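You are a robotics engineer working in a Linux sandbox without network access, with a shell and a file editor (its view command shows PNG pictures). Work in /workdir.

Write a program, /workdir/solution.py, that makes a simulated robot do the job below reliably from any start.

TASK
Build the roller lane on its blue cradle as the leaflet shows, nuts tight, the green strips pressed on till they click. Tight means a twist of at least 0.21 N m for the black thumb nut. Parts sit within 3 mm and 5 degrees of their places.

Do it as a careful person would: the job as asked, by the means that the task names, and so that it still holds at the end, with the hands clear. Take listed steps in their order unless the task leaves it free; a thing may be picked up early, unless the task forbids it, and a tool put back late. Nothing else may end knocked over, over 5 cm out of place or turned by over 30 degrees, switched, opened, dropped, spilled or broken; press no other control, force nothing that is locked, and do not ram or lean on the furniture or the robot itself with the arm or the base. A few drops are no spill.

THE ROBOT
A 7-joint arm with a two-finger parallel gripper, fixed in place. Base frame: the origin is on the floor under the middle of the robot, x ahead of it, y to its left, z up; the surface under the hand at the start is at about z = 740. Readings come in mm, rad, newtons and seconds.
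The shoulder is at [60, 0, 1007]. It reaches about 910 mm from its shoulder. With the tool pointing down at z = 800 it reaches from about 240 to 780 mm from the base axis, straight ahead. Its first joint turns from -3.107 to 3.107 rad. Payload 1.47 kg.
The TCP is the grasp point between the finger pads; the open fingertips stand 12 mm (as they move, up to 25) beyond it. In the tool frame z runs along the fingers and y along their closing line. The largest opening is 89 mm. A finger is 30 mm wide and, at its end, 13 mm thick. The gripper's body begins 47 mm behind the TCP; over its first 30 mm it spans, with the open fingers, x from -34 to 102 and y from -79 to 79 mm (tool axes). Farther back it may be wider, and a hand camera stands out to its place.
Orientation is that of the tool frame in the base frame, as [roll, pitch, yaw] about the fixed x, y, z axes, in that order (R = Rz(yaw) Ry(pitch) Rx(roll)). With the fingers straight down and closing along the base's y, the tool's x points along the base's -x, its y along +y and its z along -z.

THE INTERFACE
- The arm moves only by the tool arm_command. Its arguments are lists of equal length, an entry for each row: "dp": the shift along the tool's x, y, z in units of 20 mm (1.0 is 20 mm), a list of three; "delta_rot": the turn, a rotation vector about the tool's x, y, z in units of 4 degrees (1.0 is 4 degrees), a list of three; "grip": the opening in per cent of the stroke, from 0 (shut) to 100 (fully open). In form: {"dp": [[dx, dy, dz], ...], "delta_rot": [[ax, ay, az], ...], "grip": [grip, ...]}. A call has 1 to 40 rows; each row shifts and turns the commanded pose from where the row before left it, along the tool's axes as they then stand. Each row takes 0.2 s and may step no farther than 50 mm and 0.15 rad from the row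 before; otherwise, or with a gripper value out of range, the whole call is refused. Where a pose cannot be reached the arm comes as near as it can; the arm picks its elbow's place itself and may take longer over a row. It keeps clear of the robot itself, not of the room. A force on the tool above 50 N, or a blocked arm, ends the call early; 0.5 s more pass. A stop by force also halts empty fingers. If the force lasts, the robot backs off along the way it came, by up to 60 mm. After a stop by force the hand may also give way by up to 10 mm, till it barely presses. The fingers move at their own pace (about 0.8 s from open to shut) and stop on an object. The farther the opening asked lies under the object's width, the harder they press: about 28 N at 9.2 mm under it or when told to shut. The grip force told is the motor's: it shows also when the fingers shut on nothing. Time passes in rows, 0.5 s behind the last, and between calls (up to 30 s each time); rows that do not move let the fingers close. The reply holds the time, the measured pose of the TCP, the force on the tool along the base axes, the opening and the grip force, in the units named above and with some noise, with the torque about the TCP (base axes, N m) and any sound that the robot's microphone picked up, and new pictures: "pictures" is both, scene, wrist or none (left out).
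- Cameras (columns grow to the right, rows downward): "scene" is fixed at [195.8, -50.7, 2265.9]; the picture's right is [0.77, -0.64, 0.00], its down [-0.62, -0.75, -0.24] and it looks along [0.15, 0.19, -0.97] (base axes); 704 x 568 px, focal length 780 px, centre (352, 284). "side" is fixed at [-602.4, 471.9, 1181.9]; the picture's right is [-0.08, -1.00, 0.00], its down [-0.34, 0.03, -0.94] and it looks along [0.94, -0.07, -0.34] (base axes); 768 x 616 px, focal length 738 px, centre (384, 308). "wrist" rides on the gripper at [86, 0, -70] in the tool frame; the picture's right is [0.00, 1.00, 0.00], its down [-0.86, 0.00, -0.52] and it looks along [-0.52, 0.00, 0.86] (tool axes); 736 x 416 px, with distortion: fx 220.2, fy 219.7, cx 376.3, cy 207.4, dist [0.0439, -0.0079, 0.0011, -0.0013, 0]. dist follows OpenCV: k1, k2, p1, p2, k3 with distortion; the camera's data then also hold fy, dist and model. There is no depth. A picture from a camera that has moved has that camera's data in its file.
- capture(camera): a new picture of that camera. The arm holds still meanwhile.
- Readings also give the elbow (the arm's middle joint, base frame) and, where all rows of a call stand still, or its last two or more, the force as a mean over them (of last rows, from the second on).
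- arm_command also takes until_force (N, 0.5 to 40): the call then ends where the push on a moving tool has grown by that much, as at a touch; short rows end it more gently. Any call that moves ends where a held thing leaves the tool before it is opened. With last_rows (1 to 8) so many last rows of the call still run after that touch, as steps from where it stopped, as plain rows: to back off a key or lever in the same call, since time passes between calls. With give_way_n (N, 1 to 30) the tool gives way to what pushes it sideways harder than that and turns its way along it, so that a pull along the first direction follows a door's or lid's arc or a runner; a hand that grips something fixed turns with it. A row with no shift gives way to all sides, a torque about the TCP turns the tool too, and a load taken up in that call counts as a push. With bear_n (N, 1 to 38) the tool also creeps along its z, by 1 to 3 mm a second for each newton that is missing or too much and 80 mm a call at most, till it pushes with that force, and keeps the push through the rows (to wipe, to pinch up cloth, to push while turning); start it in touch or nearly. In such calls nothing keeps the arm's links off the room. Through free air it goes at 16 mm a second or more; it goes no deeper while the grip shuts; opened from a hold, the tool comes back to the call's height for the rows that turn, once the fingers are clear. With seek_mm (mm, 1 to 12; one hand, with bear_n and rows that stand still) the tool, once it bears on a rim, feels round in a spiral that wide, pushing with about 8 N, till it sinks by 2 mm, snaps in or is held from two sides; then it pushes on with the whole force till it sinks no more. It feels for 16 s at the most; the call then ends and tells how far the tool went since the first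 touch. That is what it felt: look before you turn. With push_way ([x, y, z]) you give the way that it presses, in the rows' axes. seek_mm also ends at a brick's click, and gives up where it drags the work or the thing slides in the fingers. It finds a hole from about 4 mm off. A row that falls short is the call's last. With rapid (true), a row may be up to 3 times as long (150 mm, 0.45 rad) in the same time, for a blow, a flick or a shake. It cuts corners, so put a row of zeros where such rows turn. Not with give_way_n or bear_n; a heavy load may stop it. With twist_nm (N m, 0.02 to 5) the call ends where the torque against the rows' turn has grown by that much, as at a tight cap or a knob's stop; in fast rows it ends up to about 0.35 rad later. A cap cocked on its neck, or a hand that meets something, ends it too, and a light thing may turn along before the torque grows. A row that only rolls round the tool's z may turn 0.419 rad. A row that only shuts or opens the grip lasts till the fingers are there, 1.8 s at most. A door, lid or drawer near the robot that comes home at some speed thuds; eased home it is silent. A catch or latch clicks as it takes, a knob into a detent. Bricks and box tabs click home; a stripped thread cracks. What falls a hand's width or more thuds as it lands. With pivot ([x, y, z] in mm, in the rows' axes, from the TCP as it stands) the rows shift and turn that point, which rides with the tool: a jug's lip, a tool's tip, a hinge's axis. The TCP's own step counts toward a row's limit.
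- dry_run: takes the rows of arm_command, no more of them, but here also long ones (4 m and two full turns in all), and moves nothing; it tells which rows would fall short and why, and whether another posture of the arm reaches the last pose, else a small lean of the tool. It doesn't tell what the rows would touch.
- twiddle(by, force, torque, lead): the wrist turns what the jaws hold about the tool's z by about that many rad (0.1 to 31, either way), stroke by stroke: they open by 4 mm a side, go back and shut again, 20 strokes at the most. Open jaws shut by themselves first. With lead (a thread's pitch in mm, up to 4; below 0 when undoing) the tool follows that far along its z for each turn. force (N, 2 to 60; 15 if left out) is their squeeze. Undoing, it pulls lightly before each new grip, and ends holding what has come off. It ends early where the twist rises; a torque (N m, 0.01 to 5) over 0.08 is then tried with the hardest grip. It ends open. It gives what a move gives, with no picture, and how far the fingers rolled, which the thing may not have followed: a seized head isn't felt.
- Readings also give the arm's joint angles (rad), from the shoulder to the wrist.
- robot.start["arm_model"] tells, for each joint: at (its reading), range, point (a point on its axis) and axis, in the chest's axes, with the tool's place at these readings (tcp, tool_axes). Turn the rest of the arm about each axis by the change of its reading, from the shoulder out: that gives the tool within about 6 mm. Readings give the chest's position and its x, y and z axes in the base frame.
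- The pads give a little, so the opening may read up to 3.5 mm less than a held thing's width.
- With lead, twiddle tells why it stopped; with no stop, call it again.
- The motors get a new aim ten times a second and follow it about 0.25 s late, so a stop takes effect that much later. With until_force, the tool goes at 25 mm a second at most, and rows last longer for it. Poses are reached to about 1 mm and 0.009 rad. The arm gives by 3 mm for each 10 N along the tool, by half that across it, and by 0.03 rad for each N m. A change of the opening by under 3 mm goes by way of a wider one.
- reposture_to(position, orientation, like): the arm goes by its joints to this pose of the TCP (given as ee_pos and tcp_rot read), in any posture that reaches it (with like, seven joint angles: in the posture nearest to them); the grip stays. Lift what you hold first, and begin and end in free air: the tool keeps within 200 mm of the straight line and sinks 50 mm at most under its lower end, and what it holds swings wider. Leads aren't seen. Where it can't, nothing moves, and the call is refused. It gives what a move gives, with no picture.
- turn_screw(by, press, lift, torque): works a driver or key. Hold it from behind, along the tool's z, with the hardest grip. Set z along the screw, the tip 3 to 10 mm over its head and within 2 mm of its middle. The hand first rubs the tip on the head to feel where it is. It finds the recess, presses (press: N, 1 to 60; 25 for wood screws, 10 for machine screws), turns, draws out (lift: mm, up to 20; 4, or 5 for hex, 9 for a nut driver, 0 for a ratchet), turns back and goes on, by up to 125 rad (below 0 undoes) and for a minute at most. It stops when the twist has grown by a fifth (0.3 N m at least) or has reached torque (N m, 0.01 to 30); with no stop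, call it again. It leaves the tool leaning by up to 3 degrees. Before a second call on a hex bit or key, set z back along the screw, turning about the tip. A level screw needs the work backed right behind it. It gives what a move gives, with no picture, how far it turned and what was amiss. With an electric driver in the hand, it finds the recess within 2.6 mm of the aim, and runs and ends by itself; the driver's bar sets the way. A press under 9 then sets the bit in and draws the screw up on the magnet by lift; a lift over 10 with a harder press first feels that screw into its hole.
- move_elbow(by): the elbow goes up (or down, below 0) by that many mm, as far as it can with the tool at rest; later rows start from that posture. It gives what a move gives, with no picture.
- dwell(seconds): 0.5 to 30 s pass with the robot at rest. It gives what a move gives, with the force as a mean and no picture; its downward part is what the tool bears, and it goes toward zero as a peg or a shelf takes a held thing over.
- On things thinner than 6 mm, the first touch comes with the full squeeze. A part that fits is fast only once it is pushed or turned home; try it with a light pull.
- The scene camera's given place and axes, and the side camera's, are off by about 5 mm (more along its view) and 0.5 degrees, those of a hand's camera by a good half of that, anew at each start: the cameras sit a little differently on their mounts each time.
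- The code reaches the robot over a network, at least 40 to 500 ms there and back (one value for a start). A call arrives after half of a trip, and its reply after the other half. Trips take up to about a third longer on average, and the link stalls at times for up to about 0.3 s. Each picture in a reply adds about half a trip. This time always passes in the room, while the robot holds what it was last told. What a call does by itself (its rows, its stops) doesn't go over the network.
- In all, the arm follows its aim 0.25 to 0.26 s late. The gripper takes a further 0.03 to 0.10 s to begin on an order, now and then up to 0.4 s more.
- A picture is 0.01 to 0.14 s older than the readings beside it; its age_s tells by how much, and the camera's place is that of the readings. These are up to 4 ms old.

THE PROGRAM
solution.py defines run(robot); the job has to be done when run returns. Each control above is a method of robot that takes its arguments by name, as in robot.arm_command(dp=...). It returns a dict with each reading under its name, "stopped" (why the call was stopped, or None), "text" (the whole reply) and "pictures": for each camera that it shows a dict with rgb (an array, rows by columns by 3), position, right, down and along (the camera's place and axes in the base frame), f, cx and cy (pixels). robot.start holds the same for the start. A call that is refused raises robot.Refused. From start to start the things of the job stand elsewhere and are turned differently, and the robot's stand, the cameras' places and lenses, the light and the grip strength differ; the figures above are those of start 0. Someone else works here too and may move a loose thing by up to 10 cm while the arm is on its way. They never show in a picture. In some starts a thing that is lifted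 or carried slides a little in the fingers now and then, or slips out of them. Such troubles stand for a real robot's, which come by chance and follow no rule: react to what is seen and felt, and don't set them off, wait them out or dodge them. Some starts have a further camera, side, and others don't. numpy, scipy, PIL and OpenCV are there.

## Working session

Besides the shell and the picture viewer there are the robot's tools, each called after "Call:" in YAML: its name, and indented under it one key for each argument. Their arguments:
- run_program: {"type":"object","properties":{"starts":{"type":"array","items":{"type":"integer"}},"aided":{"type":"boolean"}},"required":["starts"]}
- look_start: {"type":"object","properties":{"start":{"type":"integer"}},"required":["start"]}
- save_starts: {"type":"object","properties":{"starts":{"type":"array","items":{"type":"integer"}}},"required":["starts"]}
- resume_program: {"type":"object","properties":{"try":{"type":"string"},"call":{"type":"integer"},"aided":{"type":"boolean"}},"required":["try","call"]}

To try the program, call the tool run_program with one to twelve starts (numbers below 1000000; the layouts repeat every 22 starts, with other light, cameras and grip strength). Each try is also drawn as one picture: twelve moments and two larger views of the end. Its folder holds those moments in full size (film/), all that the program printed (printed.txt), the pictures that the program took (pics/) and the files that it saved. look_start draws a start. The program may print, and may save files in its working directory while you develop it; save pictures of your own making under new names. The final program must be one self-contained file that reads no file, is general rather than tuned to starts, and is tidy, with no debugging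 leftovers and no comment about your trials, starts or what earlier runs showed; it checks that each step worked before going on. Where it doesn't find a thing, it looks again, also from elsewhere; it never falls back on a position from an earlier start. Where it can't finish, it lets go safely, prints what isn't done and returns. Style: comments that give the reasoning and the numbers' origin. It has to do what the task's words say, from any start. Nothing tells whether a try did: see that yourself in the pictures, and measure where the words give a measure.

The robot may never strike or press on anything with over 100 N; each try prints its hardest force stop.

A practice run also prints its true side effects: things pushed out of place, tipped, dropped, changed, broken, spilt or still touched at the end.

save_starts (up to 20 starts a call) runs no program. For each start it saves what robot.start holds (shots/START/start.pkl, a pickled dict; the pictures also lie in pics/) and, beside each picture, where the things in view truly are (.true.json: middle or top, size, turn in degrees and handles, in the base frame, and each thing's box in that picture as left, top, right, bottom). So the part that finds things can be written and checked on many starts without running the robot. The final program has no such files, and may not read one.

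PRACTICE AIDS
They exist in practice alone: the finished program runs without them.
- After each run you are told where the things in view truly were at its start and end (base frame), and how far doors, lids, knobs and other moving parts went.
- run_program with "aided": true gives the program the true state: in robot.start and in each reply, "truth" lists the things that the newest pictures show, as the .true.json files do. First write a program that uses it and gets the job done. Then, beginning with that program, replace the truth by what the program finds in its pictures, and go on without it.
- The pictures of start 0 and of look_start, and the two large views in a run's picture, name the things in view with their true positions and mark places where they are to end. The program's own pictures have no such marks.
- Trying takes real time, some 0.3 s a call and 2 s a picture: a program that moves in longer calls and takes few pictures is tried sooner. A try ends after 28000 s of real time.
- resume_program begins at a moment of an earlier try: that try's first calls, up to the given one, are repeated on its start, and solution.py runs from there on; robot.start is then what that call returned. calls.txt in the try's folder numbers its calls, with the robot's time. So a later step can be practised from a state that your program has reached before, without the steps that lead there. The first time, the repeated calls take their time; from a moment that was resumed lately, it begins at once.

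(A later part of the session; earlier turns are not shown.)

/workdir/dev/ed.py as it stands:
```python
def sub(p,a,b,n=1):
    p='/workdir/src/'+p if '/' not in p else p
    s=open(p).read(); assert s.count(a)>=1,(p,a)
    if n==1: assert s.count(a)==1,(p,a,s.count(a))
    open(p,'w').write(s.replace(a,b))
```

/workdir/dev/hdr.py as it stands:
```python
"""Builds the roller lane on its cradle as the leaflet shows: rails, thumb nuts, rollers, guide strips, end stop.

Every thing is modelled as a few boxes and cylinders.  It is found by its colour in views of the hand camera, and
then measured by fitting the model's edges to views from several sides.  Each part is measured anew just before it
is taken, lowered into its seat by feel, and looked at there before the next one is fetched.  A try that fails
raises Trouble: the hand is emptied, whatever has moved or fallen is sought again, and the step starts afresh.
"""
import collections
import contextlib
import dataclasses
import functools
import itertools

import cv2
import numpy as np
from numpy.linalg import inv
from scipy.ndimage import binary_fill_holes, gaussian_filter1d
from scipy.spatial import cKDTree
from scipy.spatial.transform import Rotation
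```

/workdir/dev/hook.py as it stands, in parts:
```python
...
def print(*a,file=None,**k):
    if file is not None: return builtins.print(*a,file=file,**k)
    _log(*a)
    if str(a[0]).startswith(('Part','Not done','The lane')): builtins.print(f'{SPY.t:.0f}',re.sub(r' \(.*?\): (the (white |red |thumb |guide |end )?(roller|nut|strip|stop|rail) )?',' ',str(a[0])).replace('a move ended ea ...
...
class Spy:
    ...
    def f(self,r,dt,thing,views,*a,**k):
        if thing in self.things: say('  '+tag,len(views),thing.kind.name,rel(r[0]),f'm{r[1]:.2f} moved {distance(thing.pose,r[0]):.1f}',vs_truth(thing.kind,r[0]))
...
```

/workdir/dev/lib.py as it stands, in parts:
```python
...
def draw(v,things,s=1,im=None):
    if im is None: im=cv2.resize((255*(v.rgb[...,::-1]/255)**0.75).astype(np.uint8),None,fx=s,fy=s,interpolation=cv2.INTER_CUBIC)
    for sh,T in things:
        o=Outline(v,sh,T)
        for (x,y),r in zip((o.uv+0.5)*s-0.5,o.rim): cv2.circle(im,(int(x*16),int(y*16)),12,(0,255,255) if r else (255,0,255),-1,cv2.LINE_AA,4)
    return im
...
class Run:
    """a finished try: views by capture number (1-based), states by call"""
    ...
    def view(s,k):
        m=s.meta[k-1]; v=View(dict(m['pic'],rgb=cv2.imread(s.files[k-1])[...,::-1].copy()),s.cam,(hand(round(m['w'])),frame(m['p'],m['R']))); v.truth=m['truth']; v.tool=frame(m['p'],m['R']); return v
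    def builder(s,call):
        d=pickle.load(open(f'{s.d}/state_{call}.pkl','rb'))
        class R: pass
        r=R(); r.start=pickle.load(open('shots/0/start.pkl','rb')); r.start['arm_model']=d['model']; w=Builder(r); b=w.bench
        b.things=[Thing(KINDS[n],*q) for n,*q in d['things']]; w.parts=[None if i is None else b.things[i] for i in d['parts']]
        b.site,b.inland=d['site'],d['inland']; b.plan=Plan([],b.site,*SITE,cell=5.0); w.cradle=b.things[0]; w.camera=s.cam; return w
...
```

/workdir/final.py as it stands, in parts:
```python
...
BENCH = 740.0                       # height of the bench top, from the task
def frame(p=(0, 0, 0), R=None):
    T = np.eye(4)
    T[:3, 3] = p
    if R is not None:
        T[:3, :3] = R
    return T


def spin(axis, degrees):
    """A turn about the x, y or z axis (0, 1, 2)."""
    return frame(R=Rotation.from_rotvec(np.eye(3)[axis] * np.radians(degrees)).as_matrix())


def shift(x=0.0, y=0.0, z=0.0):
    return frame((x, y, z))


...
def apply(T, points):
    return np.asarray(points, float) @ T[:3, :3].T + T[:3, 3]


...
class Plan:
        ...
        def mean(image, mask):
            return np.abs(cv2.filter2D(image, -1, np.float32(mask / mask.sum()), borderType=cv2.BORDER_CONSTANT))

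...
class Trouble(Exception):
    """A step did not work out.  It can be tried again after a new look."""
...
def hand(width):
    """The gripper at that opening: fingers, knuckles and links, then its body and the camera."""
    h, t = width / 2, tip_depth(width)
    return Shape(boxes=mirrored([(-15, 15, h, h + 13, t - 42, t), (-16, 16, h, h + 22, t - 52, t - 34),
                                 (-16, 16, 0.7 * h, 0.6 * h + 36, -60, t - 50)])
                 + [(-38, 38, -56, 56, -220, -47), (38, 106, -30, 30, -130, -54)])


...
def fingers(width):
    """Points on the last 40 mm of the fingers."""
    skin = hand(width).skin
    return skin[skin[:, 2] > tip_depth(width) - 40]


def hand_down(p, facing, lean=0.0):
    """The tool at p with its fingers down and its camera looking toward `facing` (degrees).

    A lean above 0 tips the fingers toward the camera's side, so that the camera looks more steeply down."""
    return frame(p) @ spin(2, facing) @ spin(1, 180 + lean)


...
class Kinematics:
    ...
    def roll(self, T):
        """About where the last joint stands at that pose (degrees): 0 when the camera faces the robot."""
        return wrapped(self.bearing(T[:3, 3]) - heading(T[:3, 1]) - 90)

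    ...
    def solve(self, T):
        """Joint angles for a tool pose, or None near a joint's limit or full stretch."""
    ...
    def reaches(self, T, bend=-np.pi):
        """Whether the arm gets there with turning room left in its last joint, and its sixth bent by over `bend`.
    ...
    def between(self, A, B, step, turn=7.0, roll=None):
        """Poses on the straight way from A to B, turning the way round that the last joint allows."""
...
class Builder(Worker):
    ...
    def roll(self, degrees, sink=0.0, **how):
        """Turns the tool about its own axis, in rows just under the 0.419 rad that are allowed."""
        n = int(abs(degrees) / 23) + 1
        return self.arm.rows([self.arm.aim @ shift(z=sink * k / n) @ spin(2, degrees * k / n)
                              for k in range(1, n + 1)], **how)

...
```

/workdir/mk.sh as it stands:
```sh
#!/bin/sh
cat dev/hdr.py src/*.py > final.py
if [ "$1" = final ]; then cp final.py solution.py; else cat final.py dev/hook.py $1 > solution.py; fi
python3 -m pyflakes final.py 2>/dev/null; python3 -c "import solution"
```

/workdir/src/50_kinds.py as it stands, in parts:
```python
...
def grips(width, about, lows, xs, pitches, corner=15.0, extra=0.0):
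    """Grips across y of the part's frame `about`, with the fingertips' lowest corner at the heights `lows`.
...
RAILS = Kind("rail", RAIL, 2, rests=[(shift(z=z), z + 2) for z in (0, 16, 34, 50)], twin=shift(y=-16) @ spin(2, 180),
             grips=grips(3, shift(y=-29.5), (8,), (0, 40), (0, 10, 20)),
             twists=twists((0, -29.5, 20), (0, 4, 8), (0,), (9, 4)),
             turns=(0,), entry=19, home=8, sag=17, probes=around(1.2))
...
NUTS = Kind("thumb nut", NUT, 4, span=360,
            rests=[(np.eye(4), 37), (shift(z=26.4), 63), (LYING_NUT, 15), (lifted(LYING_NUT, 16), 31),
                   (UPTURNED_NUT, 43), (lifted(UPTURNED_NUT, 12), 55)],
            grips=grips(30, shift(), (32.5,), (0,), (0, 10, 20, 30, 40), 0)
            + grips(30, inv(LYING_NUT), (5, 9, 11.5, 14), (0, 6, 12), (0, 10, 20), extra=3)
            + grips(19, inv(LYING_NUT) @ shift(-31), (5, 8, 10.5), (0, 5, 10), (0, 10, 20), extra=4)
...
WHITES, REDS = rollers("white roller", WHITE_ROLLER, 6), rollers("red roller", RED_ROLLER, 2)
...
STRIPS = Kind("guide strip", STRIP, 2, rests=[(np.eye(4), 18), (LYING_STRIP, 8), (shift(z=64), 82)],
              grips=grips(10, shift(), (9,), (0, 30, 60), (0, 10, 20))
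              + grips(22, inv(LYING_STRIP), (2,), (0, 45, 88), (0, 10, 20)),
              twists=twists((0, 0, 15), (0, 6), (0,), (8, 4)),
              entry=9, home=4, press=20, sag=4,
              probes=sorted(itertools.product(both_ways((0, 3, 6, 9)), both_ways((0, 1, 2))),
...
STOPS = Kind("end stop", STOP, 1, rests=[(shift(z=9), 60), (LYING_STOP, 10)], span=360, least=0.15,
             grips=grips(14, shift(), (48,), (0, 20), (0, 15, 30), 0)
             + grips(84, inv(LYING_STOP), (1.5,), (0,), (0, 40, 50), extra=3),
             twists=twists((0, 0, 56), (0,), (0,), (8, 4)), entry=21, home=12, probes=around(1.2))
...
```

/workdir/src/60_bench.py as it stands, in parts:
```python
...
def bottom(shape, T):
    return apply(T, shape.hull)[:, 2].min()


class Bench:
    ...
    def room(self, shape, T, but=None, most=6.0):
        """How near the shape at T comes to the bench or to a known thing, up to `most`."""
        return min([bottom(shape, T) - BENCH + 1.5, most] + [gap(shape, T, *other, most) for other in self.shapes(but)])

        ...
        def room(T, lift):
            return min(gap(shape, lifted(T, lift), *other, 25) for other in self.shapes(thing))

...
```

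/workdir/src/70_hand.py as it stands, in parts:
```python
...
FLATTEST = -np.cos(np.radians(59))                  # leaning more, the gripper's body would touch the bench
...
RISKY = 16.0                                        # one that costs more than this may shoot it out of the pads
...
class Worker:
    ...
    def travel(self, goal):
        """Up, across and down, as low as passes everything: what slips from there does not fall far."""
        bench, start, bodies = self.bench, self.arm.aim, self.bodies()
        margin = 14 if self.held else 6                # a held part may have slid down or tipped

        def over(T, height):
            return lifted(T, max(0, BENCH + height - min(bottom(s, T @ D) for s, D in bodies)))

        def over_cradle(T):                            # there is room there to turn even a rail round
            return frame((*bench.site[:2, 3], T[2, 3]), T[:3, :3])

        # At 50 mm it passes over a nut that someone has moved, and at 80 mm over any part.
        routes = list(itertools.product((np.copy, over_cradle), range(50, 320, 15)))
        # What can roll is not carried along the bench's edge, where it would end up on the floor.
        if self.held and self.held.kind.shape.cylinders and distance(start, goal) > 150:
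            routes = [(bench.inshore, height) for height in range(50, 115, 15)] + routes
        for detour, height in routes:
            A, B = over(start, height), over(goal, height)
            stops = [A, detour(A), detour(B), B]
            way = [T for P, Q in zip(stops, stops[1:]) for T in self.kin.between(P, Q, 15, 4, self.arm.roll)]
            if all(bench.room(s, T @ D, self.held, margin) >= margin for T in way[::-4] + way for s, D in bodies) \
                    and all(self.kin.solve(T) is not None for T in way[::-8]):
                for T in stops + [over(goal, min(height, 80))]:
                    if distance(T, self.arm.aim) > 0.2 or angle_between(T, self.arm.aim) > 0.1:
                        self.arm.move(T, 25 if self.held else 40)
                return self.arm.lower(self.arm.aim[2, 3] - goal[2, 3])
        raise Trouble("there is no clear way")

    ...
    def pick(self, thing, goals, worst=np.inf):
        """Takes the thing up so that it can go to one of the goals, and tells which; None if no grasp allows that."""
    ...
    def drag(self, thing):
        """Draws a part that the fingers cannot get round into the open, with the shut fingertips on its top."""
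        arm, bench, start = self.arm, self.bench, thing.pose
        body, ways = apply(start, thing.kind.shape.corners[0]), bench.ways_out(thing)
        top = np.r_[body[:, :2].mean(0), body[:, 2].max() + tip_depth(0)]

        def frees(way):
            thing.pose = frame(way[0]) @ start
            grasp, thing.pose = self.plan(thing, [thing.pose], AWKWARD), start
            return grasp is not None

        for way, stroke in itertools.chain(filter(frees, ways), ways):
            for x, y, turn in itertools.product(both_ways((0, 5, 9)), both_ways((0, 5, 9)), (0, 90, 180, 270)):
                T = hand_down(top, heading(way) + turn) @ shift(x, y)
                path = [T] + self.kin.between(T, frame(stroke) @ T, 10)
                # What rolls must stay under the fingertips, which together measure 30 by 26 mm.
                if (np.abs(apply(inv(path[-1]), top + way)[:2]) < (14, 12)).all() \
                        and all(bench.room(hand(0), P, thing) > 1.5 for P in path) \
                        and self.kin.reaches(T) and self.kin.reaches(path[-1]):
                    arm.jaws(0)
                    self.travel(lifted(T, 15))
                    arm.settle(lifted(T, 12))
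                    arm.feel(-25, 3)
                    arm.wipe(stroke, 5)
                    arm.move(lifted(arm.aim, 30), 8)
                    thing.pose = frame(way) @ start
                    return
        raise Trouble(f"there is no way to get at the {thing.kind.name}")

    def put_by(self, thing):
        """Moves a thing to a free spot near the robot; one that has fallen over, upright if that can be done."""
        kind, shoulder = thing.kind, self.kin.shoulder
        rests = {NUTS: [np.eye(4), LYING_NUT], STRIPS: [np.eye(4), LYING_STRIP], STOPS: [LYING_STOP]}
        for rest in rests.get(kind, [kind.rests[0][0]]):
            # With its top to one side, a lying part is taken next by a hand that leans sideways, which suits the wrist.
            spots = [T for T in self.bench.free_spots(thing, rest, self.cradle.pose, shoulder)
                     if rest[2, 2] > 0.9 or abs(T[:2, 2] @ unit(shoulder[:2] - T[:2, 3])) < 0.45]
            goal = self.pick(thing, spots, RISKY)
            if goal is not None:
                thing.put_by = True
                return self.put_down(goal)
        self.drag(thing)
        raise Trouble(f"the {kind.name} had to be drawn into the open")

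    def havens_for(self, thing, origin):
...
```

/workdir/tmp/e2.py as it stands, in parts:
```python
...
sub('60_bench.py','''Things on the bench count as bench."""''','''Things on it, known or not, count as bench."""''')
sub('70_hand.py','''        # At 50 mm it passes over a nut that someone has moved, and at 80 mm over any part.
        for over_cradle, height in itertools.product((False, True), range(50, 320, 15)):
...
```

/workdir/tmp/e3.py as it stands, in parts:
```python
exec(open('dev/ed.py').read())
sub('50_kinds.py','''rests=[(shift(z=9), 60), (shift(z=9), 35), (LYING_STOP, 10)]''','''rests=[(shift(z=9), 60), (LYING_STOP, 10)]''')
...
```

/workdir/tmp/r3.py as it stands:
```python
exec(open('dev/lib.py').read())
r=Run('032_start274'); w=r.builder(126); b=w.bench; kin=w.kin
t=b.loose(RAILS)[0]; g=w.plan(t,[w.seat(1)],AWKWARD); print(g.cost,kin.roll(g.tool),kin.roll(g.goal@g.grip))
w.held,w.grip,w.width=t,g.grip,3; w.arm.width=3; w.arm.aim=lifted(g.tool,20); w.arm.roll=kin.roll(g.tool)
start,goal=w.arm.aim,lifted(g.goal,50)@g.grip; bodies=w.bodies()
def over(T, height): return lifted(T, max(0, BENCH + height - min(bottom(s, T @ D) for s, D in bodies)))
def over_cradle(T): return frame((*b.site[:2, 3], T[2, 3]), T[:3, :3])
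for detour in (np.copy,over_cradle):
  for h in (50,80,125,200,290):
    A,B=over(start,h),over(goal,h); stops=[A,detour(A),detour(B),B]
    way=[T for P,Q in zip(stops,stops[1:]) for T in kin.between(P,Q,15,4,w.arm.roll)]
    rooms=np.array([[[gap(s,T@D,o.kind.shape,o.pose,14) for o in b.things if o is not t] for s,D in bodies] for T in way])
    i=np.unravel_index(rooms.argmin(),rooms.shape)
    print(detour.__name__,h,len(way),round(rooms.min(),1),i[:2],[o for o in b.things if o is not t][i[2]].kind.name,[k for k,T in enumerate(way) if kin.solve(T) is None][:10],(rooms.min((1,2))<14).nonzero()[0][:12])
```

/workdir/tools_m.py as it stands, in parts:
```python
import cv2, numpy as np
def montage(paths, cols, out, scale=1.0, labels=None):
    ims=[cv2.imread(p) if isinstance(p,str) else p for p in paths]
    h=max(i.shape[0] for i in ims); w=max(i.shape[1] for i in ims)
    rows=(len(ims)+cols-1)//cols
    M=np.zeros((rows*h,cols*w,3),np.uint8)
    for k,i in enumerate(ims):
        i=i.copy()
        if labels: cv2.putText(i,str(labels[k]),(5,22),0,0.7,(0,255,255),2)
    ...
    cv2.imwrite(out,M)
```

```bash
cd /workdir && export OMP_NUM_THREADS=1 OPENBLAS_NUM_THREADS=1 && cat >> tmp/r3.py <<'E'
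A,B=over(start,80),over(goal,80); way=kin.between(A,B,15,4,w.arm.roll)
print(kin.limits.T)
for k in (0,20,40,55,60,61,62,64,66,67,70,90,120,len(way)-1):
    T=way[min(k,len(way)-1)]; print(k,round(kin.roll(T)),apply(inv(b.site),T[:3,3]),T[2,2].round(2),kin.solve(T))
t0=time.time(); [kin.solve(T) for T in way]; print((time.time()-t0)/len(way))
t0=time.time(); [b.room(s,T@D,t,14) for T in way for s,D in bodies]; print((time.time()-t0)/len(way))
E
python3 tmp/r3.py | tail -20; grep -rl "dry_run" runs/*/calls.txt 2>/dev/null | head -3
```

```text
over_cradle 200 151 14 (np.int64(0), np.int64(0)) cradle [75, 76, 77, 78, 79] []
over_cradle 290 151 14 (np.int64(0), np.int64(0)) cradle [75, 76, 77, 78, 79] []
[[-3.05 -2.02 -3.05 -0.05 -3.05 -1.66 -3.05]
 [ 3.05  2.06  3.05  3.16  3.05  3.11  3.05]]
0 -77 [  2.98 202.38 129.06] -1.0 [ 0.17  0.18  0.    2.12 -0.    0.84 -1.34]
20 4 [  3.5   90.55 129.21] -1.0 [ 0.22 -0.16  0.    2.52 -0.    0.78  0.08]
40 88 [  4.01 -21.28 129.37] -1.0 [ 0.3  -0.58  0.    2.86 -0.    0.86  1.54]
55 109 [  4.14 -49.24 129.4 ] -1.0 [ 0.34 -0.71  0.    2.93 -0.    0.92  1.91]
60 109 [  4.14 -49.24 129.4 ] -1.0 [ 0.34 -0.71  0.    2.93 -0.    0.92  1.91]
61 109 [  4.14 -49.24 129.4 ] -1.0 [ 0.34 -0.71  0.    2.93 -0.    0.92  1.91]
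62 109 [  4.14 -49.24 129.4 ] -1.0 [ 0.34 -0.71  0.    2.93 -0.    0.92  1.91]
64 109 [  4.14 -49.24 129.4 ] -1.0 [ 0.34 -0.71  0.    2.93 -0.    0.92  1.91]
66 109 [  4.14 -49.24 129.4 ] -1.0 [ 0.34 -0.71  0.    2.93 -0.    0.92  1.91]
67 109 [  4.14 -49.24 129.4 ] -1.0 [ 0.34 -0.71  0.    2.93 -0.    0.92  1.91]
70 109 [  4.14 -49.24 129.4 ] -1.0 [ 0.34 -0.71  0.    2.93 -0.    0.92  1.91]
90 109 [  4.14 -49.24 129.4 ] -1.0 [ 0.34 -0.71  0.    2.93 -0.    0.92  1.91]
120 109 [  4.14 -49.24 129.4 ] -1.0 [ 0.34 -0.71  0.    2.93 -0.    0.92  1.91]
45 109 [  4.14 -49.24 129.4 ] -1.0 [ 0.34 -0.71  0.    2.93 -0.    0.92  1.91]
0.001502363578132961
0.0014439251111901324
runs/004_start0/calls.txt
```

```bash
cd /workdir && export OMP_NUM_THREADS=1 OPENBLAS_NUM_THREADS=1 && cat > tmp/e1.py <<'E'
exec(open('dev/ed.py').read())
sub('70_hand.py','''        routes = list(itertools.product((np.copy, over_cradle), range(50, 320, 15)))''','''        routes = list(itertools.product((None, over_cradle), range(50, 320, 15)))''')
sub('70_hand.py','''            stops = [A, detour(A), detour(B), B]
            way = [T for P, Q in zip(stops, stops[1:]) for T in self.kin.between(P, Q, 15, 4, self.arm.roll)]
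''','''            corners = [detour(A), detour(B)] if detour else []
            stops = [A, *corners, B]
            way = [A] + [T for P, Q in zip(stops, stops[1:]) for T in self.kin.between(P, Q, 15, 4)]
''')
sub('70_hand.py','''for T in way[::-8]):''','''for T in corners + way[:0:-8]):''')
E
python3 tmp/e1.py; cat > tmp/r4.py <<'E'
exec(open('dev/lib.py').read())
r=Run('032_start268'); w=r.builder(1145); b=w.bench; kin=w.kin
def far(kind,rest,rel,lim):
    best=(0,None)
    for cost,i,twist,opening in kind.options:
        if cost>lim: break
        _,grip,width=kind.grips[i]; G=spin(2,rel)@rest@twist@grip
        if G[2,2]>FLATTEST or bottom(hand(opening),G)<0.5: continue
        # distance at which the stretch limit is met
        ds=np.arange(650,950,5.); P=np.c_[-ds,0*ds,0*ds+267]; x,y,z=apply(inv(G),P).T
        ok=np.hypot(np.hypot(x,y)-np.hypot(*kin.wrist[:2]),z-kin.wrist[2])<646
        if ok.any() and ds[ok].max()>best[0] and kin.reaches(shift(60+ds[ok].max(),0,BENCH)@G): best=(ds[ok].max(),round(cost,1))
    return best
for kind,rels in ((REDS,(0,30,45,60,75,90)),(NUTS,(0,)),(STRIPS,(0,45,90)),(STOPS,(0,45,90)),(RAILS,(0,90))):
    for rel in rels: print(kind.name,rel,[far(kind,kind.rests[0][0],rel,lim) for lim in (5.5,11,15.5,99)])
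for lean in (0,20,30,40,45,50,55):
    for d in range(950,600,-5):
        p=kin.shoulder*(1,1,0)+(d,0,BENCH+22)
        T=hand_down(p,180,lean); F=apply(T,fingers(0)); low=F[F[:,2]<F[:,2].min()+.1].mean(0); T=frame(p-low)@T
        if kin.reaches(T): print(lean,d,round(bottom(hand(0),T)-BENCH,1)); break
E
python3 tmp/r4.py; grep -A3 "PICK red roller \[-42" runs/023_start224/log.txt runs/030_start246/log.txt | grep "plan\|PICK" | cut -c1-170
```

```text
red roller 0 [(np.float64(895.0), 5.4), (np.float64(915.0), 7.0), (np.float64(915.0), 7.0), (np.float64(915.0), 7.0)]
red roller 30 [(np.float64(870.0), 5.4), (np.float64(910.0), 9.6), (np.float64(915.0), 12.2), (np.float64(915.0), 12.2)]
red roller 45 [(np.float64(840.0), 5.4), (np.float64(890.0), 9.6), (np.float64(915.0), 14.8), (np.float64(915.0), 14.8)]
red roller 60 [(np.float64(800.0), 5.1), (np.float64(865.0), 10.6), (np.float64(905.0), 14.8), (np.float64(910.0), 17.0)]
red roller 75 [(np.float64(775.0), 5.4), (np.float64(835.0), 10.9), (np.float64(880.0), 14.8), (np.float64(905.0), 18.2)]
red roller 90 [(np.float64(775.0), 4.5), (np.float64(800.0), 7.4), (np.float64(850.0), 15.4), (np.float64(885.0), 19.8)]
thumb nut 0 [(np.float64(870.0), 4.0), (np.float64(870.0), 4.0), (np.float64(870.0), 4.0), (np.float64(870.0), 4.0)]
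guide strip 0 [(np.float64(835.0), 3.9), (np.float64(865.0), 5.8), (np.float64(865.0), 5.8), (np.float64(865.0), 5.8)]
guide strip 45 [(np.float64(820.0), 5.1), (np.float64(835.0), 7.0), (np.float64(835.0), 7.0), (np.float64(835.0), 7.0)]
guide strip 90 [(np.float64(745.0), 1.2), (np.float64(745.0), 1.2), (np.float64(745.0), 1.2), (np.float64(745.0), 1.2)]
end stop 0 [(np.float64(865.0), 4.2), (np.float64(865.0), 4.2), (np.float64(865.0), 4.2), (np.float64(865.0), 4.2)]
end stop 45 [(np.float64(820.0), 4.2), (np.float64(840.0), 7.0), (np.float64(840.0), 7.0), (np.float64(840.0), 7.0)]
end stop 90 [(np.float64(715.0), 0.0), (np.float64(890.0), 7.0), (np.float64(890.0), 7.0), (np.float64(890.0), 7.0)]
rail 0 [(np.float64(845.0), 4.5), (np.float64(845.0), 4.5), (np.float64(845.0), 4.5), (np.float64(845.0), 4.5)]
rail 90 [(np.float64(725.0), 1.6), (np.float64(725.0), 1.6), (np.float64(725.0), 1.6), (np.float64(725.0), 1.6)]
0 720 22.0
20 795 22.0
30 830 22.0
40 860 22.0
45 870 22.0
50 880 22.0
55 885 22.0
runs/023_start224/log.txt:1301 #752 p145 PICK red roller [-425.2  211.    10.8] y19.9 p0.1 r-0.0
runs/023_start224/log.txt-1314 #760 p148   plan red roller None 1.4s
runs/023_start224/log.txt:1314 #760 p148 PICK red roller [-423.9  211.6   10.7] y19.9 p0.1 r-0.0
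runs/023_start224/log.txt-1322 #768 p151   plan red roller [16.  -7.8 22.9] dir [-0.64, 0.31, -0.71] 52 cost 13.7 roll -34 3.5s
runs/030_start246/log.txt:1266 #755 p161 PICK red roller [-429.7  207.9   11.3] y20.7 p-0.1 r0.0
runs/030_start246/log.txt-1278 #763 p164   plan red roller None 1.0s
runs/030_start246/log.txt:1278 #763 p164 PICK red roller [-428.6  207.6   11.3] y20.8 p-0.1 r0.0
runs/030_start246/log.txt-1285 #771 p167   plan red roller [ 2.4 -3.8 22.8] dir [-0.6, 0.38, -0.7] 52 cost 15.0 roll -34 2.8s
```

```bash
cd /workdir && export OMP_NUM_THREADS=1 OPENBLAS_NUM_THREADS=1 && cat > tmp/e2.py <<'E'
exec(open('dev/ed.py').read())
sub('70_hand.py','''        """Draws a part that the fingers cannot get round into the open, with the shut fingertips on its top."""''',
'''        """Draws a part that the fingers cannot get round into the open, with the shut fingertips on its top.

        Tells whether there was a way to do so."""''')
sub('70_hand.py','''                    thing.pose = frame(way) @ start
                    return
        raise Trouble(f"there is no way to get at the {thing.kind.name}")

    def put_by(self, thing):
        """Moves a thing to a free spot near the robot; one that has fallen over, upright if that can be done."""
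''','''                    thing.pose = frame(way) @ start
                    return True
        return False

    def put_by(self, thing, worst=RISKY):
        """Moves a thing to a free spot near the robot; one that has fallen over, upright if that can be done.

        Dragging it free is safer than a risky grasp, which is left for the last."""
''')
sub('70_hand.py','''            goal = self.pick(thing, spots, RISKY)''','''            goal = self.pick(thing, spots, worst)''')
sub('70_hand.py','''        self.drag(thing)
        raise Trouble(f"the {kind.name} had to be drawn into the open")
''','''        if worst > RISKY:
            raise Trouble(f"there is no way to get at the {kind.name}")
        if self.drag(thing):
            raise Trouble(f"the {kind.name} had to be drawn into the open")
        return self.put_by(thing, np.inf)
''')
E
python3 tmp/e2.py; ./mk.sh; grep -B14 -A12 "Part 6" runs/032_start273/log.txt | cut -c1-330
```

```text
641 #351 p59   measure 2 thumb nut [280.8 241.7   0.4] y-0.0 p0.1 r-0.0 m0.79 moved 1.4 
644 #354 p60   follow 1 thumb nut [281.5 241.2   0.4] y-0.0 p0.1 r-0.0 m0.88 moved 0.8 
644 #354 p60   measure 3 thumb nut [281.4 241.4   0.4] y-0.0 p0.1 r-0.0 m0.88 moved 0.6 
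650 #358 p60   feel False [281.1 242.5  20.5] y-120.1 p0.2 r-0.1 F [0.1, -0.4, 0.2] M [0.0, -0.02, -0.05]
657 #361 p60   feel False [-101.9   77.    48.7] y-89.6 p0.1 r0.1 F [-0.4, -0.1, -0.9] M [-0.01, 0.03, 0.01]
657 #362 p61   slide [0. 0. 0.] 0 deg planned 
657 #362 p61   cradle match 0.54 share 0.43
665 #367 p61   feel True [-102.2   77.5   26.3] y-89.6 p0.1 r0.1 F [-0.7, -1.0, -1.6] M [0.01, 0.01, -0.01]
742 #407 p61   roll stopped [-102.5   78.1   78.2] y102.4 p0.1 r0.2 [-0.09, -0.16, -0.05]
      809.1 #410 twid n=0 {'by': 20, 'force': 15, 'torque': 0.31, 'lead': 1.25} p=[310.1, 493.3, 819.8] F=[-0.5, 0.5, 0.0] M=[0.03, 0.03, 0.0] w=44.7 q3=-1.77 q7=3.06 ['fingers rolled: 10.838', 'strokes: 7']
      831.3 #411 twid n=0 {'by': 20, 'force': 15, 'torque': 0.31, 'lead': 1.25} p=[310.0, 493.3, 819.8] F=[0.1, -1.2, -0.3] M=[0.22, 0.1, -0.18] w=30.2 q3=-1.77 q7=3.06 ['fingers rolled: 0.0', 'strokes: 3', 'stopped: the arm has no room for the strokes']
      853.5 #412 twid n=0 {'by': 20, 'force': 15, 'torque': 0.27, 'lead': 1.25} p=[309.9, 493.2, 819.7] F=[0.0, 0.4, 1.0] M=[0.2, 0.11, -0.15] w=29.8 q3=-1.77 q7=3.06 ['fingers rolled: 0.0', 'strokes: 3', 'stopped: the arm has no room for the strokes']
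876 #420 p64   follow 3 cradle [-1.5 -0.9  0.1] y-0.2 p0.1 r-0.1 m0.70 moved 0.2 
876 #420 p64   measure 3 thumb nut [-101.2   78.6   19.9] y-89.9 p-0.7 r-0.1 m0.72 moved 1.6 
Part 6 (thumb nut): the nut does not get tight.
883 #426 p67   follow 3 cradle [-1.6 -0.9 -0.2] y-0.1 p0.1 r-0.2 m0.70 moved 0.3 
883 #426 p67 ==== STEP 6 thumb nut
897 #436 p67   roll stopped [-102.2   77.8   82.1] y171.1 p0.1 r-0.2 [0.06, 0.08, -0.03]
      942.2 #439 twid n=0 {'by': 20, 'force': 15, 'torque': 0.31, 'lead': 1.25} p=[309.7, 493.9, 823.6] F=[0.8, -0.4, 0.4] M=[0.01, 0.02, 0.0] w=44.5 q3=-0.35 q7=2.29 ['fingers rolled: 6.597', 'strokes: 6', 'stopped: the twist at the wrist rose to the torque asked for']
954 #446 p70   follow 3 cradle [-1.7 -1.4 -0.1] y0.1 p0.2 r-0.1 m0.70 moved 0.5 
954 #446 p70   measure 3 thumb nut [-102.1   77.8   19.6] y-90.1 p-0.7 r-0.3 m0.72 moved 1.5 
954 #446 p70 ==== STEP 7 white roller
954 #446 p70 PICK white roller [-273.4   -6.7   22.4] y89.9 p-0.2 r-0.0
964 #454 p73   measure 3 white roller [-273.7   -7.5   22.2] y90.1 p0.3 r-0.0 m0.78 moved 0.9 
964 #454 p73   follow 3 tray [-296.7   64.4    0. ] y-0.0 p0.1 r0.1 m0.71 moved 0.4 
969 #458 p74   follow 1 white roller [-273.7  -11.7   22.3] y89.9 p0.2 r-0.0 m0.44 moved 4.2 
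969 #458 p74   measure 4 white roller [-273.6   -7.5   21.9] y90.0 p-0.1 r-0.1 m0.64 moved 0.3 
```

```bash
cd /workdir && grep -B9 -A9 "Part 15" runs/032_start277/log.txt | cut -c1-230; echo ------; grep -B32 -A14 "Part 1 " runs/032_start278/log.txt | cut -c1-150
```

```text
1284 #739 p147   measure 6 white roller [57.4 -3.2 37.3] y90.2 p0.1 r0.1 m0.86 moved 0.8 
1284 #739 p147   measure 6 white roller [97.8 -4.2 37.2] y90.4 p0.0 r0.1 m0.89 moved 0.5 
1284 #739 p147   measure 6 red roller [138.1  -1.8  37. ] y90.1 p-0.0 r0.1 m0.82 moved 0.7 
1284 #739 p147 PICK guide strip [324.9 143.5  -0.1] y90.0 p-0.0 r-2.5
1300 #747 p150   measure 3 guide strip [324.1 143.4  -0.7] y90.1 p-0.0 r0.1 m0.98 moved 1.1 
1307 #750 p150   feel empty stopped [323.5 143.8  57.5] y89.8 p-0.0 r-0.0
1307 #751 p151   follow 1 guide strip [323.9 142.9  -0.8] y90.1 p0.0 r0.1 m0.98 moved 0.5 
1307 #751 p151   measure 4 guide strip [324.  143.3  -0.7] y90.1 p-0.0 r0.1 m0.98 moved 0.1 
1313 #756 p151   feel empty stopped [325.4 144.5  55.3] y89.7 p0.8 r-0.7
Part 15 (guide strip): the hand met something on its way down.
1324 #764 p154   follow 3 cradle [-2.9 -2.8 -0.3] y0.2 p0.0 r0.0 m0.61 moved 0.2 
1324 #764 p154 ==== STEP 15 guide strip
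1339 #776 p160   follow 6 cradle [-2.9 -3.1 -0.3] y0.1 p-0.0 r0.0 m0.58 moved 0.2 
1339 #776 p160   measure 6 white roller [-142.8   -3.2   37.4] y90.2 p0.0 r0.1 m0.78 moved 0.4 
1339 #776 p160   measure 6 white roller [-102.4   -4.4   37.3] y-89.7 p-0.0 r-0.1 m0.87 moved 0.2 
1339 #776 p160   measure 6 white roller [-62.9  -3.2  37.3] y90.3 p0.1 r0.1 m0.86 moved 0.3 
1339 #776 p160   measure 6 white roller [-22.4  -2.5  37.2] y90.6 p0.0 r0.1 m0.85 moved 0.2 
1339 #776 p160   measure 6 red roller [17.2 -2.7 37. ] y90.3 p-0.1 r0.1 m0.67 moved 0.3 
1339 #776 p160   measure 6 white roller [57.3 -3.2 37. ] y90.2 p0.0 r0.1 m0.86 moved 0.2 
------
117 #39 p16   measure 4 rail [ 30.7 152.3  -0.1] y3.9 p0.1 r0.0 m0.94 moved 0.0 
129 #46 p16   feel False [ 30.2 151.8  19.4] y4.0 p0.2 r-0.2 F [-0.7, -0.1, -0.9] M [0.01, 0.02, 0.0]
133 #49 p16   feel False [ 4.1 76.8 65.2] y0.1 p0.2 r-0.2 F [-0.1, -0.2, -0.9] M [0.06, 0.06, 0.0]
133 #50 p17   cradle match 0.70 share 0.51
145 #55 p17   feel True [ 3.6 77.3 35. ] y0.1 p0.3 r0.1 F [-0.1, 0.5, -1.6] M [0.04, 0.04, -0.02]
162 #56 p17   seek [ 1.5 80.5 33.8] y1.0 p0.5 r0.5 None
164 #57 p17   feel True [ 2.2 79.8 33.9] y0.5 p0.3 r0.6 F [0.1, -0.6, 0.1] M [0.14, -0.06, 0.02]
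166 #58 p17   feel False [ 2.5 78.5 60.5] y-0.1 p0.3 r0.0 F [-0.9, 0.5, -2.3] M [0.05, 0.02, 0.02]
177 #63 p17   feel True [ 4.6 78.5 34.1] y-0.9 p0.2 r-0.2 F [0.2, 0.3, 0.7] M [0.06, -0.03, -0.03]
195 #64 p17   seek [ 2.6 80.  33.1] y-0.3 p0.2 r-0.1 None
196 #65 p17   feel True [ 3.  79.8 33.1] y-0.6 p0.2 r0.1 F [-0.4, 1.5, 1.2] M [0.25, -0.06, 0.08]
199 #66 p17   feel False [ 2.8 79.1 59.9] y-0.5 p-0.2 r-0.6 F [-0.1, -0.4, -1.8] M [0.04, 0.04, 0.01]
208 #69 p17   feel True [ 3.1 77.5 33.1] y-0.7 p0.1 r-0.4 F [0.6, -0.3, -1.8] M [0.03, 0.01, 0.0]
225 #70 p17   seek [ 0.9 79.1 32. ] y-1.5 p0.1 r0.0 None
227 #71 p17   feel True [ 1.3 78.7 32.1] y-0.8 p0.2 r0.0 F [-0.2, 0.6, 2.0] M [0.03, -0.03, -0.02]
229 #72 p17   feel False [ 0.6 77.6 59.2] y-0.8 p0.2 r-0.6 F [-0.7, -0.4, -2.3] M [0.04, 0.05, 0.02]
240 #76 p17   feel True [ 2.1 77.2 32.3] y0.7 p0.1 r-0.4 F [0.3, 0.5, -1.7] M [0.07, -0.01, 0.03]
257 #77 p17   seek [-0.1 79.9 31.3] y0.8 p0.3 r-0.2 None
259 #78 p17   feel True [ 0.  79.  31.2] y1.0 p0.3 r-0.4 F [-0.7, 0.1, 0.8] M [-0.2, -0.06, -0.08]
261 #79 p17   feel False [ 0.5 79.5 59.8] y1.0 p0.2 r-0.5 F [0.1, 0.5, -1.4] M [0.03, 0.05, 0.01]
271 #82 p17   feel True [ 3.9 75.  31.3] y-0.1 p0.2 r-0.5 F [0.5, -0.3, -1.3] M [0.04, 0.0, 0.02]
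288 #83 p17   seek [ 0.6 78.7 30.2] y-0.2 p0.1 r-0.2 None
290 #84 p17   feel True [ 1.1 77.5 30.2] y-0.2 p0.1 r-0.3 F [-1.1, -1.0, 0.7] M [0.16, -0.05, 0.01]
292 #85 p17   feel False [ 1.3 77.6 60.6] y0.3 p0.1 r-0.5 F [0.1, 0.2, -1.8] M [0.0, 0.05, 0.01]
304 #90 p17   feel True [ 4.8 76.4 30.5] y0.3 p0.1 r-0.3 F [0.3, 0.5, -1.6] M [0.01, -0.01, -0.01]
322 #91 p17   seek [ 2.6 78.9 29.9] y1.4 p0.2 r0.4 None
324 #92 p17   feel True [ 2.9 78.4 30. ] y0.6 p0.2 r0.1 F [-0.4, -0.5, 0.9] M [0.08, -0.05, 0.05]
326 #93 p17   feel False [ 3.6 77.3 60.2] y0.1 p0.2 r-0.4 F [-0.2, 0.8, -1.3] M [0.05, 0.03, 0.0]
338 #98 p17   feel True [ 5.2 76.5 30.1] y-0.9 p0.2 r-0.7 F [-0.2, -0.6, -1.8] M [0.03, 0.04, -0.04]
356 #99 p17   seek [ 3.5 78.9 30. ] y-1.6 p0.2 r-0.5 None
357 #100 p17   feel True [ 3.6 78.2 30. ] y-1.2 p0.2 r-0.6 F [-1.0, -0.1, 2.8] M [-0.03, -0.06, -0.03]
360 #101 p17   feel False [ 4.1 78.4 60.4] y-1.3 p0.3 r-0.7 F [0.8, 0.2, -1.9] M [0.08, 0.02, 0.01]
Part 1 (rail): the rail does not go into its seat.
360 #101 p17 PUT DOWN [ 30.7 152.3  -0.1] y3.9 p0.1 r0.0
366 #104 p17   feel False [ 30.6 152.1  36.9] y4.2 p0.2 r-0.4 F [-0.3, -0.2, -2.2] M [0.06, 0.05, 0.02]
372 #107 p18   feel False [ 30.6 151.9  -4.7] y4.2 p0.2 r-0.3 F [-0.1, -0.3, 0.0] M [0.13, -0.01, -0.01]
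386 #116 p21   follow 3 cradle [ 4.1 -1.9 -0.5] y0.1 p0.2 r-0.1 m0.70 moved 0.2 
386 #116 p21 ==== STEP 1 rail
386 #116 p21 PICK rail [ 30.7 152.3  -0.1] y3.9 p0.1 r0.0
396 #124 p24   measure 3 rail [ 60.9 155.3   0.2] y3.9 p0.1 r0.0 m0.99 moved 30.4 
396 #124 p24   follow 3 tray [-276.2   46.1   -0.6] y4.1 p0.0 r-0.1 m0.70 moved 0.4 
403 #128 p25   follow 1 rail [ 60.4 155.1   0.1] y3.9 p0.1 r-0.0 m0.98 moved 0.6 
403 #128 p25   measure 4 rail [ 60.9 155.2   0.1] y3.9 p0.1 r0.0 m0.98 moved 0.1 
416 #135 p25   feel False [ 60.1 155.3  19.5] y4.1 p0.1 r-0.2 F [-0.3, 0.3, -1.9] M [-0.01, -0.01, 0.03]
420 #138 p25   feel False [ 4.  77.  65.7] y0.2 p0.1 r-0.3 F [-1.0, 0.2, -1.7] M [0.01, 0.02, -0.01]
420 #139 p26   cradle match 0.64 share 0.56
433 #142 p26   feel True [ 3.7 76.9 16. ] y0.3 p0.1 r-0.3 F [0.4, 0.0, -1.6] M [0.03, 0.04, 0.03]
```

```bash
cd /workdir && export OMP_NUM_THREADS=1 OPENBLAS_NUM_THREADS=1 && sed -n 1,22p runs/032_start277/log.txt | grep -v roller | cut -c1-150; sed -n 747,758p runs/032_start277/moves.txt | cut -c1-220; grep -A22 "Part 15" runs/032_start277/log.txt | tail -11 | cut -c1-150; echo; grep -n "rail" runs/032_start278/log.txt | head -8 | cut -c1-150; cat > tmp/r5.py <<'E'
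exec(open('dev/lib.py').read())
r=Run('032_start277'); w=r.builder(max(int(f.split('_')[-1][:-4]) for f in glob.glob('runs/032_start277/state_*.pkl') if int(f.split('_')[-1][:-4])<740))
ims=[draw(r.view(k),[(t.kind.shape,t.pose) for t in w.bench.things if not t.fitted]) for k in (149,151)]
r=Run('032_start278'); w=r.builder(min(int(f.split('_')[-1][:-4]) for f in glob.glob('runs/032_start278/state_*.pkl')))
ims+=[draw(r.view(k),[(t.kind.shape,t.pose) for t in w.bench.things if t.kind is RAILS]) for k in (13,14,15,16)]
cv2.imwrite('t.png',np.vstack([np.hstack(ims[i:i+2]) for i in (0,2,4)]))
E
python3 tmp/r5.py
```

```text
54 #27 p12 discover 11 False 28s missing {}
       cradle [-2.9 -2.4 -0.3] y0.4 p0.0 r0.0
       rail [ 49.8 171.3  -0.1] y1.0 p-0.2 r0.2
       rail [ 26.7 228.4  -0.1] y178.5 p0.2 r0.0
       leaflet [-109.6  290.6    7. ] y-1.4 p-0.0 r59.9
       guide strip [393.7  39.5  -0.3] y92.9 p0.1 r-3.3
       guide strip [324.9 143.5  -0.1] y90.0 p-0.0 r-2.5
       end stop [269.  131.6   8.1] y92.9 p-0.0 r0.1
       holder [269.  131.6   8.1] y92.9 p-0.0 r0.1
       thumb nut [229.4  42.4  -0.6] y0.0 p-0.1 r-0.1
       thumb nut [245.3 -24.5  -0.7] y0.0 p-0.1 r-0.0
       thumb nut [473.1  67.6  -1. ] y-0.0 p-0.1 r-0.0
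       thumb nut [278.3 240.5  -0.8] y0.0 p-0.1 r-0.0
       tray [-298.3   60.8    0.6] y0.3 p-0.0 r0.0
1300.2 #747 repo n=0  p=[476.3, -403.1, 891.9] F=[-0.3, 0.1, -0.1] M=[-0.03, -0.02, 0.0] w=21.8 q3=-0.04 q7=-0.15 
1302.2 #748 arm_ n=1  p=[476.5, -403.0, 892.1] F=[-0.1, -0.1, -0.7] M=[-0.02, -0.02, -0.02] w=25.7 q3=-0.04 q7=-0.15 
1304.1 #749 arm_ n=6  p=[533.3, -347.1, 815.0] F=[0.2, -0.4, 0.7] M=[0.04, -0.01, 0.05] w=25.7 q3=0.08 q7=-0.58 
1306.6 #750 arm_ n=8 {'until_force': 6} p=[533.6, -346.7, 798.5] F=[0.0, 0.8, 0.7] M=[0.06, 0.05, -0.01] w=25.7 q3=0.08 q7=-0.58 ['stopped in row 8: the force on the tool changed by as much as was asked; the commanded po
1306.6 #751 capture 151
1308.9 #752 arm_ n=1  p=[534.0, -348.0, 797.8] F=[-0.2, 0.0, 7.4] M=[0.37, -0.01, 0.05] w=26.3 q3=0.08 q7=-0.59 
1309.8 #753 arm_ n=1  p=[534.0, -347.3, 797.6] F=[-0.6, 0.9, 8.7] M=[0.38, -0.03, 0.01] w=26.3 q3=0.08 q7=-0.59 
1310.7 #754 arm_ n=1  p=[534.0, -347.2, 797.6] F=[-0.2, -0.6, 7.9] M=[0.43, 0.01, 0.03] w=26.3 q3=0.08 q7=-0.59 
1311.6 #755 arm_ n=1  p=[534.0, -347.3, 797.6] F=[-0.1, -0.3, 8.1] M=[0.38, -0.05, 0.05] w=26.3 q3=0.08 q7=-0.59 
1313.0 #756 arm_ n=7 {'until_force': 6} p=[534.3, -348.6, 796.3] F=[1.1, 0.9, -0.2] M=[0.02, 0.03, -0.02] w=25.5 q3=0.09 q7=-0.60 ['stopped in row 4: the force on the tool changed by as much as was asked; the commanded p
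1314.7 #757 arm_ n=5  p=[534.0, -349.1, 836.7] F=[0.3, 0.3, -0.7] M=[0.01, 0.0, -0.02] w=25.5 q3=0.09 q7=-0.60 
1315.8 #758 arm_ n=1  p=[533.5, -348.9, 845.6] F=[-0.1, -0.3, -0.2] M=[0.0, 0.01, 0.01] w=25.5 q3=0.09 q7=-0.60 
1339 #776 p160 PICK guide strip [393.7  39.5  -0.3] y92.9 p0.1 r-3.3
1352 #784 p163   measure 3 guide strip [392.3  39.1  -0.8] y92.9 p0.0 r0.2 m0.99 moved 1.5 
1359 #788 p164   follow 1 guide strip [392.5  38.1  -0.8] y92.8 p0.0 r0.2 m0.99 moved 1.0 
1359 #788 p164   measure 4 guide strip [392.4  39.   -0.8] y92.8 p0.1 r0.2 m0.99 moved 0.1 
1367 #794 p164   feel False [392.7  39.3  19.5] y92.8 p-0.0 r0.2 F [0.4, -0.3, -1.4] M [0.0, 0.0, -0.01]
1376 #798 p164   feel False [-3.6 46.7 71.6] y0.4 p-0.2 r-0.1 F [0.2, 0.0, -1.3] M [0.01, 0.0, 0.01]
1376 #799 p165   cradle match 0.61 share 0.15
      1384.3 #802 arm_ n=34 {'until_force': 10} p=[439.5, -20.0, 818.8] F=[1.3, 0.2, 1.0] M=[0.03, 0.05, -0.08] w=10.1 q3=0.52 q7=1.50 ['heard: snap',
1384 #802 p165   feel True [-2.3 47.6 44.1] y0.3 p-0.1 r0.2 F [1.3, 0.2, 1.0] M [0.03, 0.05, -0.08]
1396 #810 p168   measure 3 guide strip [-2.2 47.4 44.2] y0.3 p-0.1 r0.7 m0.88 moved 1.0 
1396 #810 p168 ==== STEP 16 guide strip

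4:       rail [ 30.6 152.3  -0. ] y4.0 p-0.0 r0.1
5:       rail [ -0.1 241.7  -0.1] y0.7 p0.1 r0.1
25:66 #27 p12 ==== STEP 1 rail
26:66 #27 p12 PICK rail [ 30.6 152.3  -0. ] y4.0 p-0.0 r0.1
27:109 #35 p15   measure 3 rail [ 30.7 152.3  -0.1] y3.9 p0.1 r0.0 m0.98 moved 0.1 
29:117 #39 p16   follow 1 rail [ 29.9 153.1  -0.1] y3.9 p0.1 r0.0 m0.90 moved 1.1 
30:117 #39 p16   measure 4 rail [ 30.7 152.3  -0.1] y3.9 p0.1 r0.0 m0.94 moved 0.0 
62:Part 1 (rail): the rail does not go into its seat.
```

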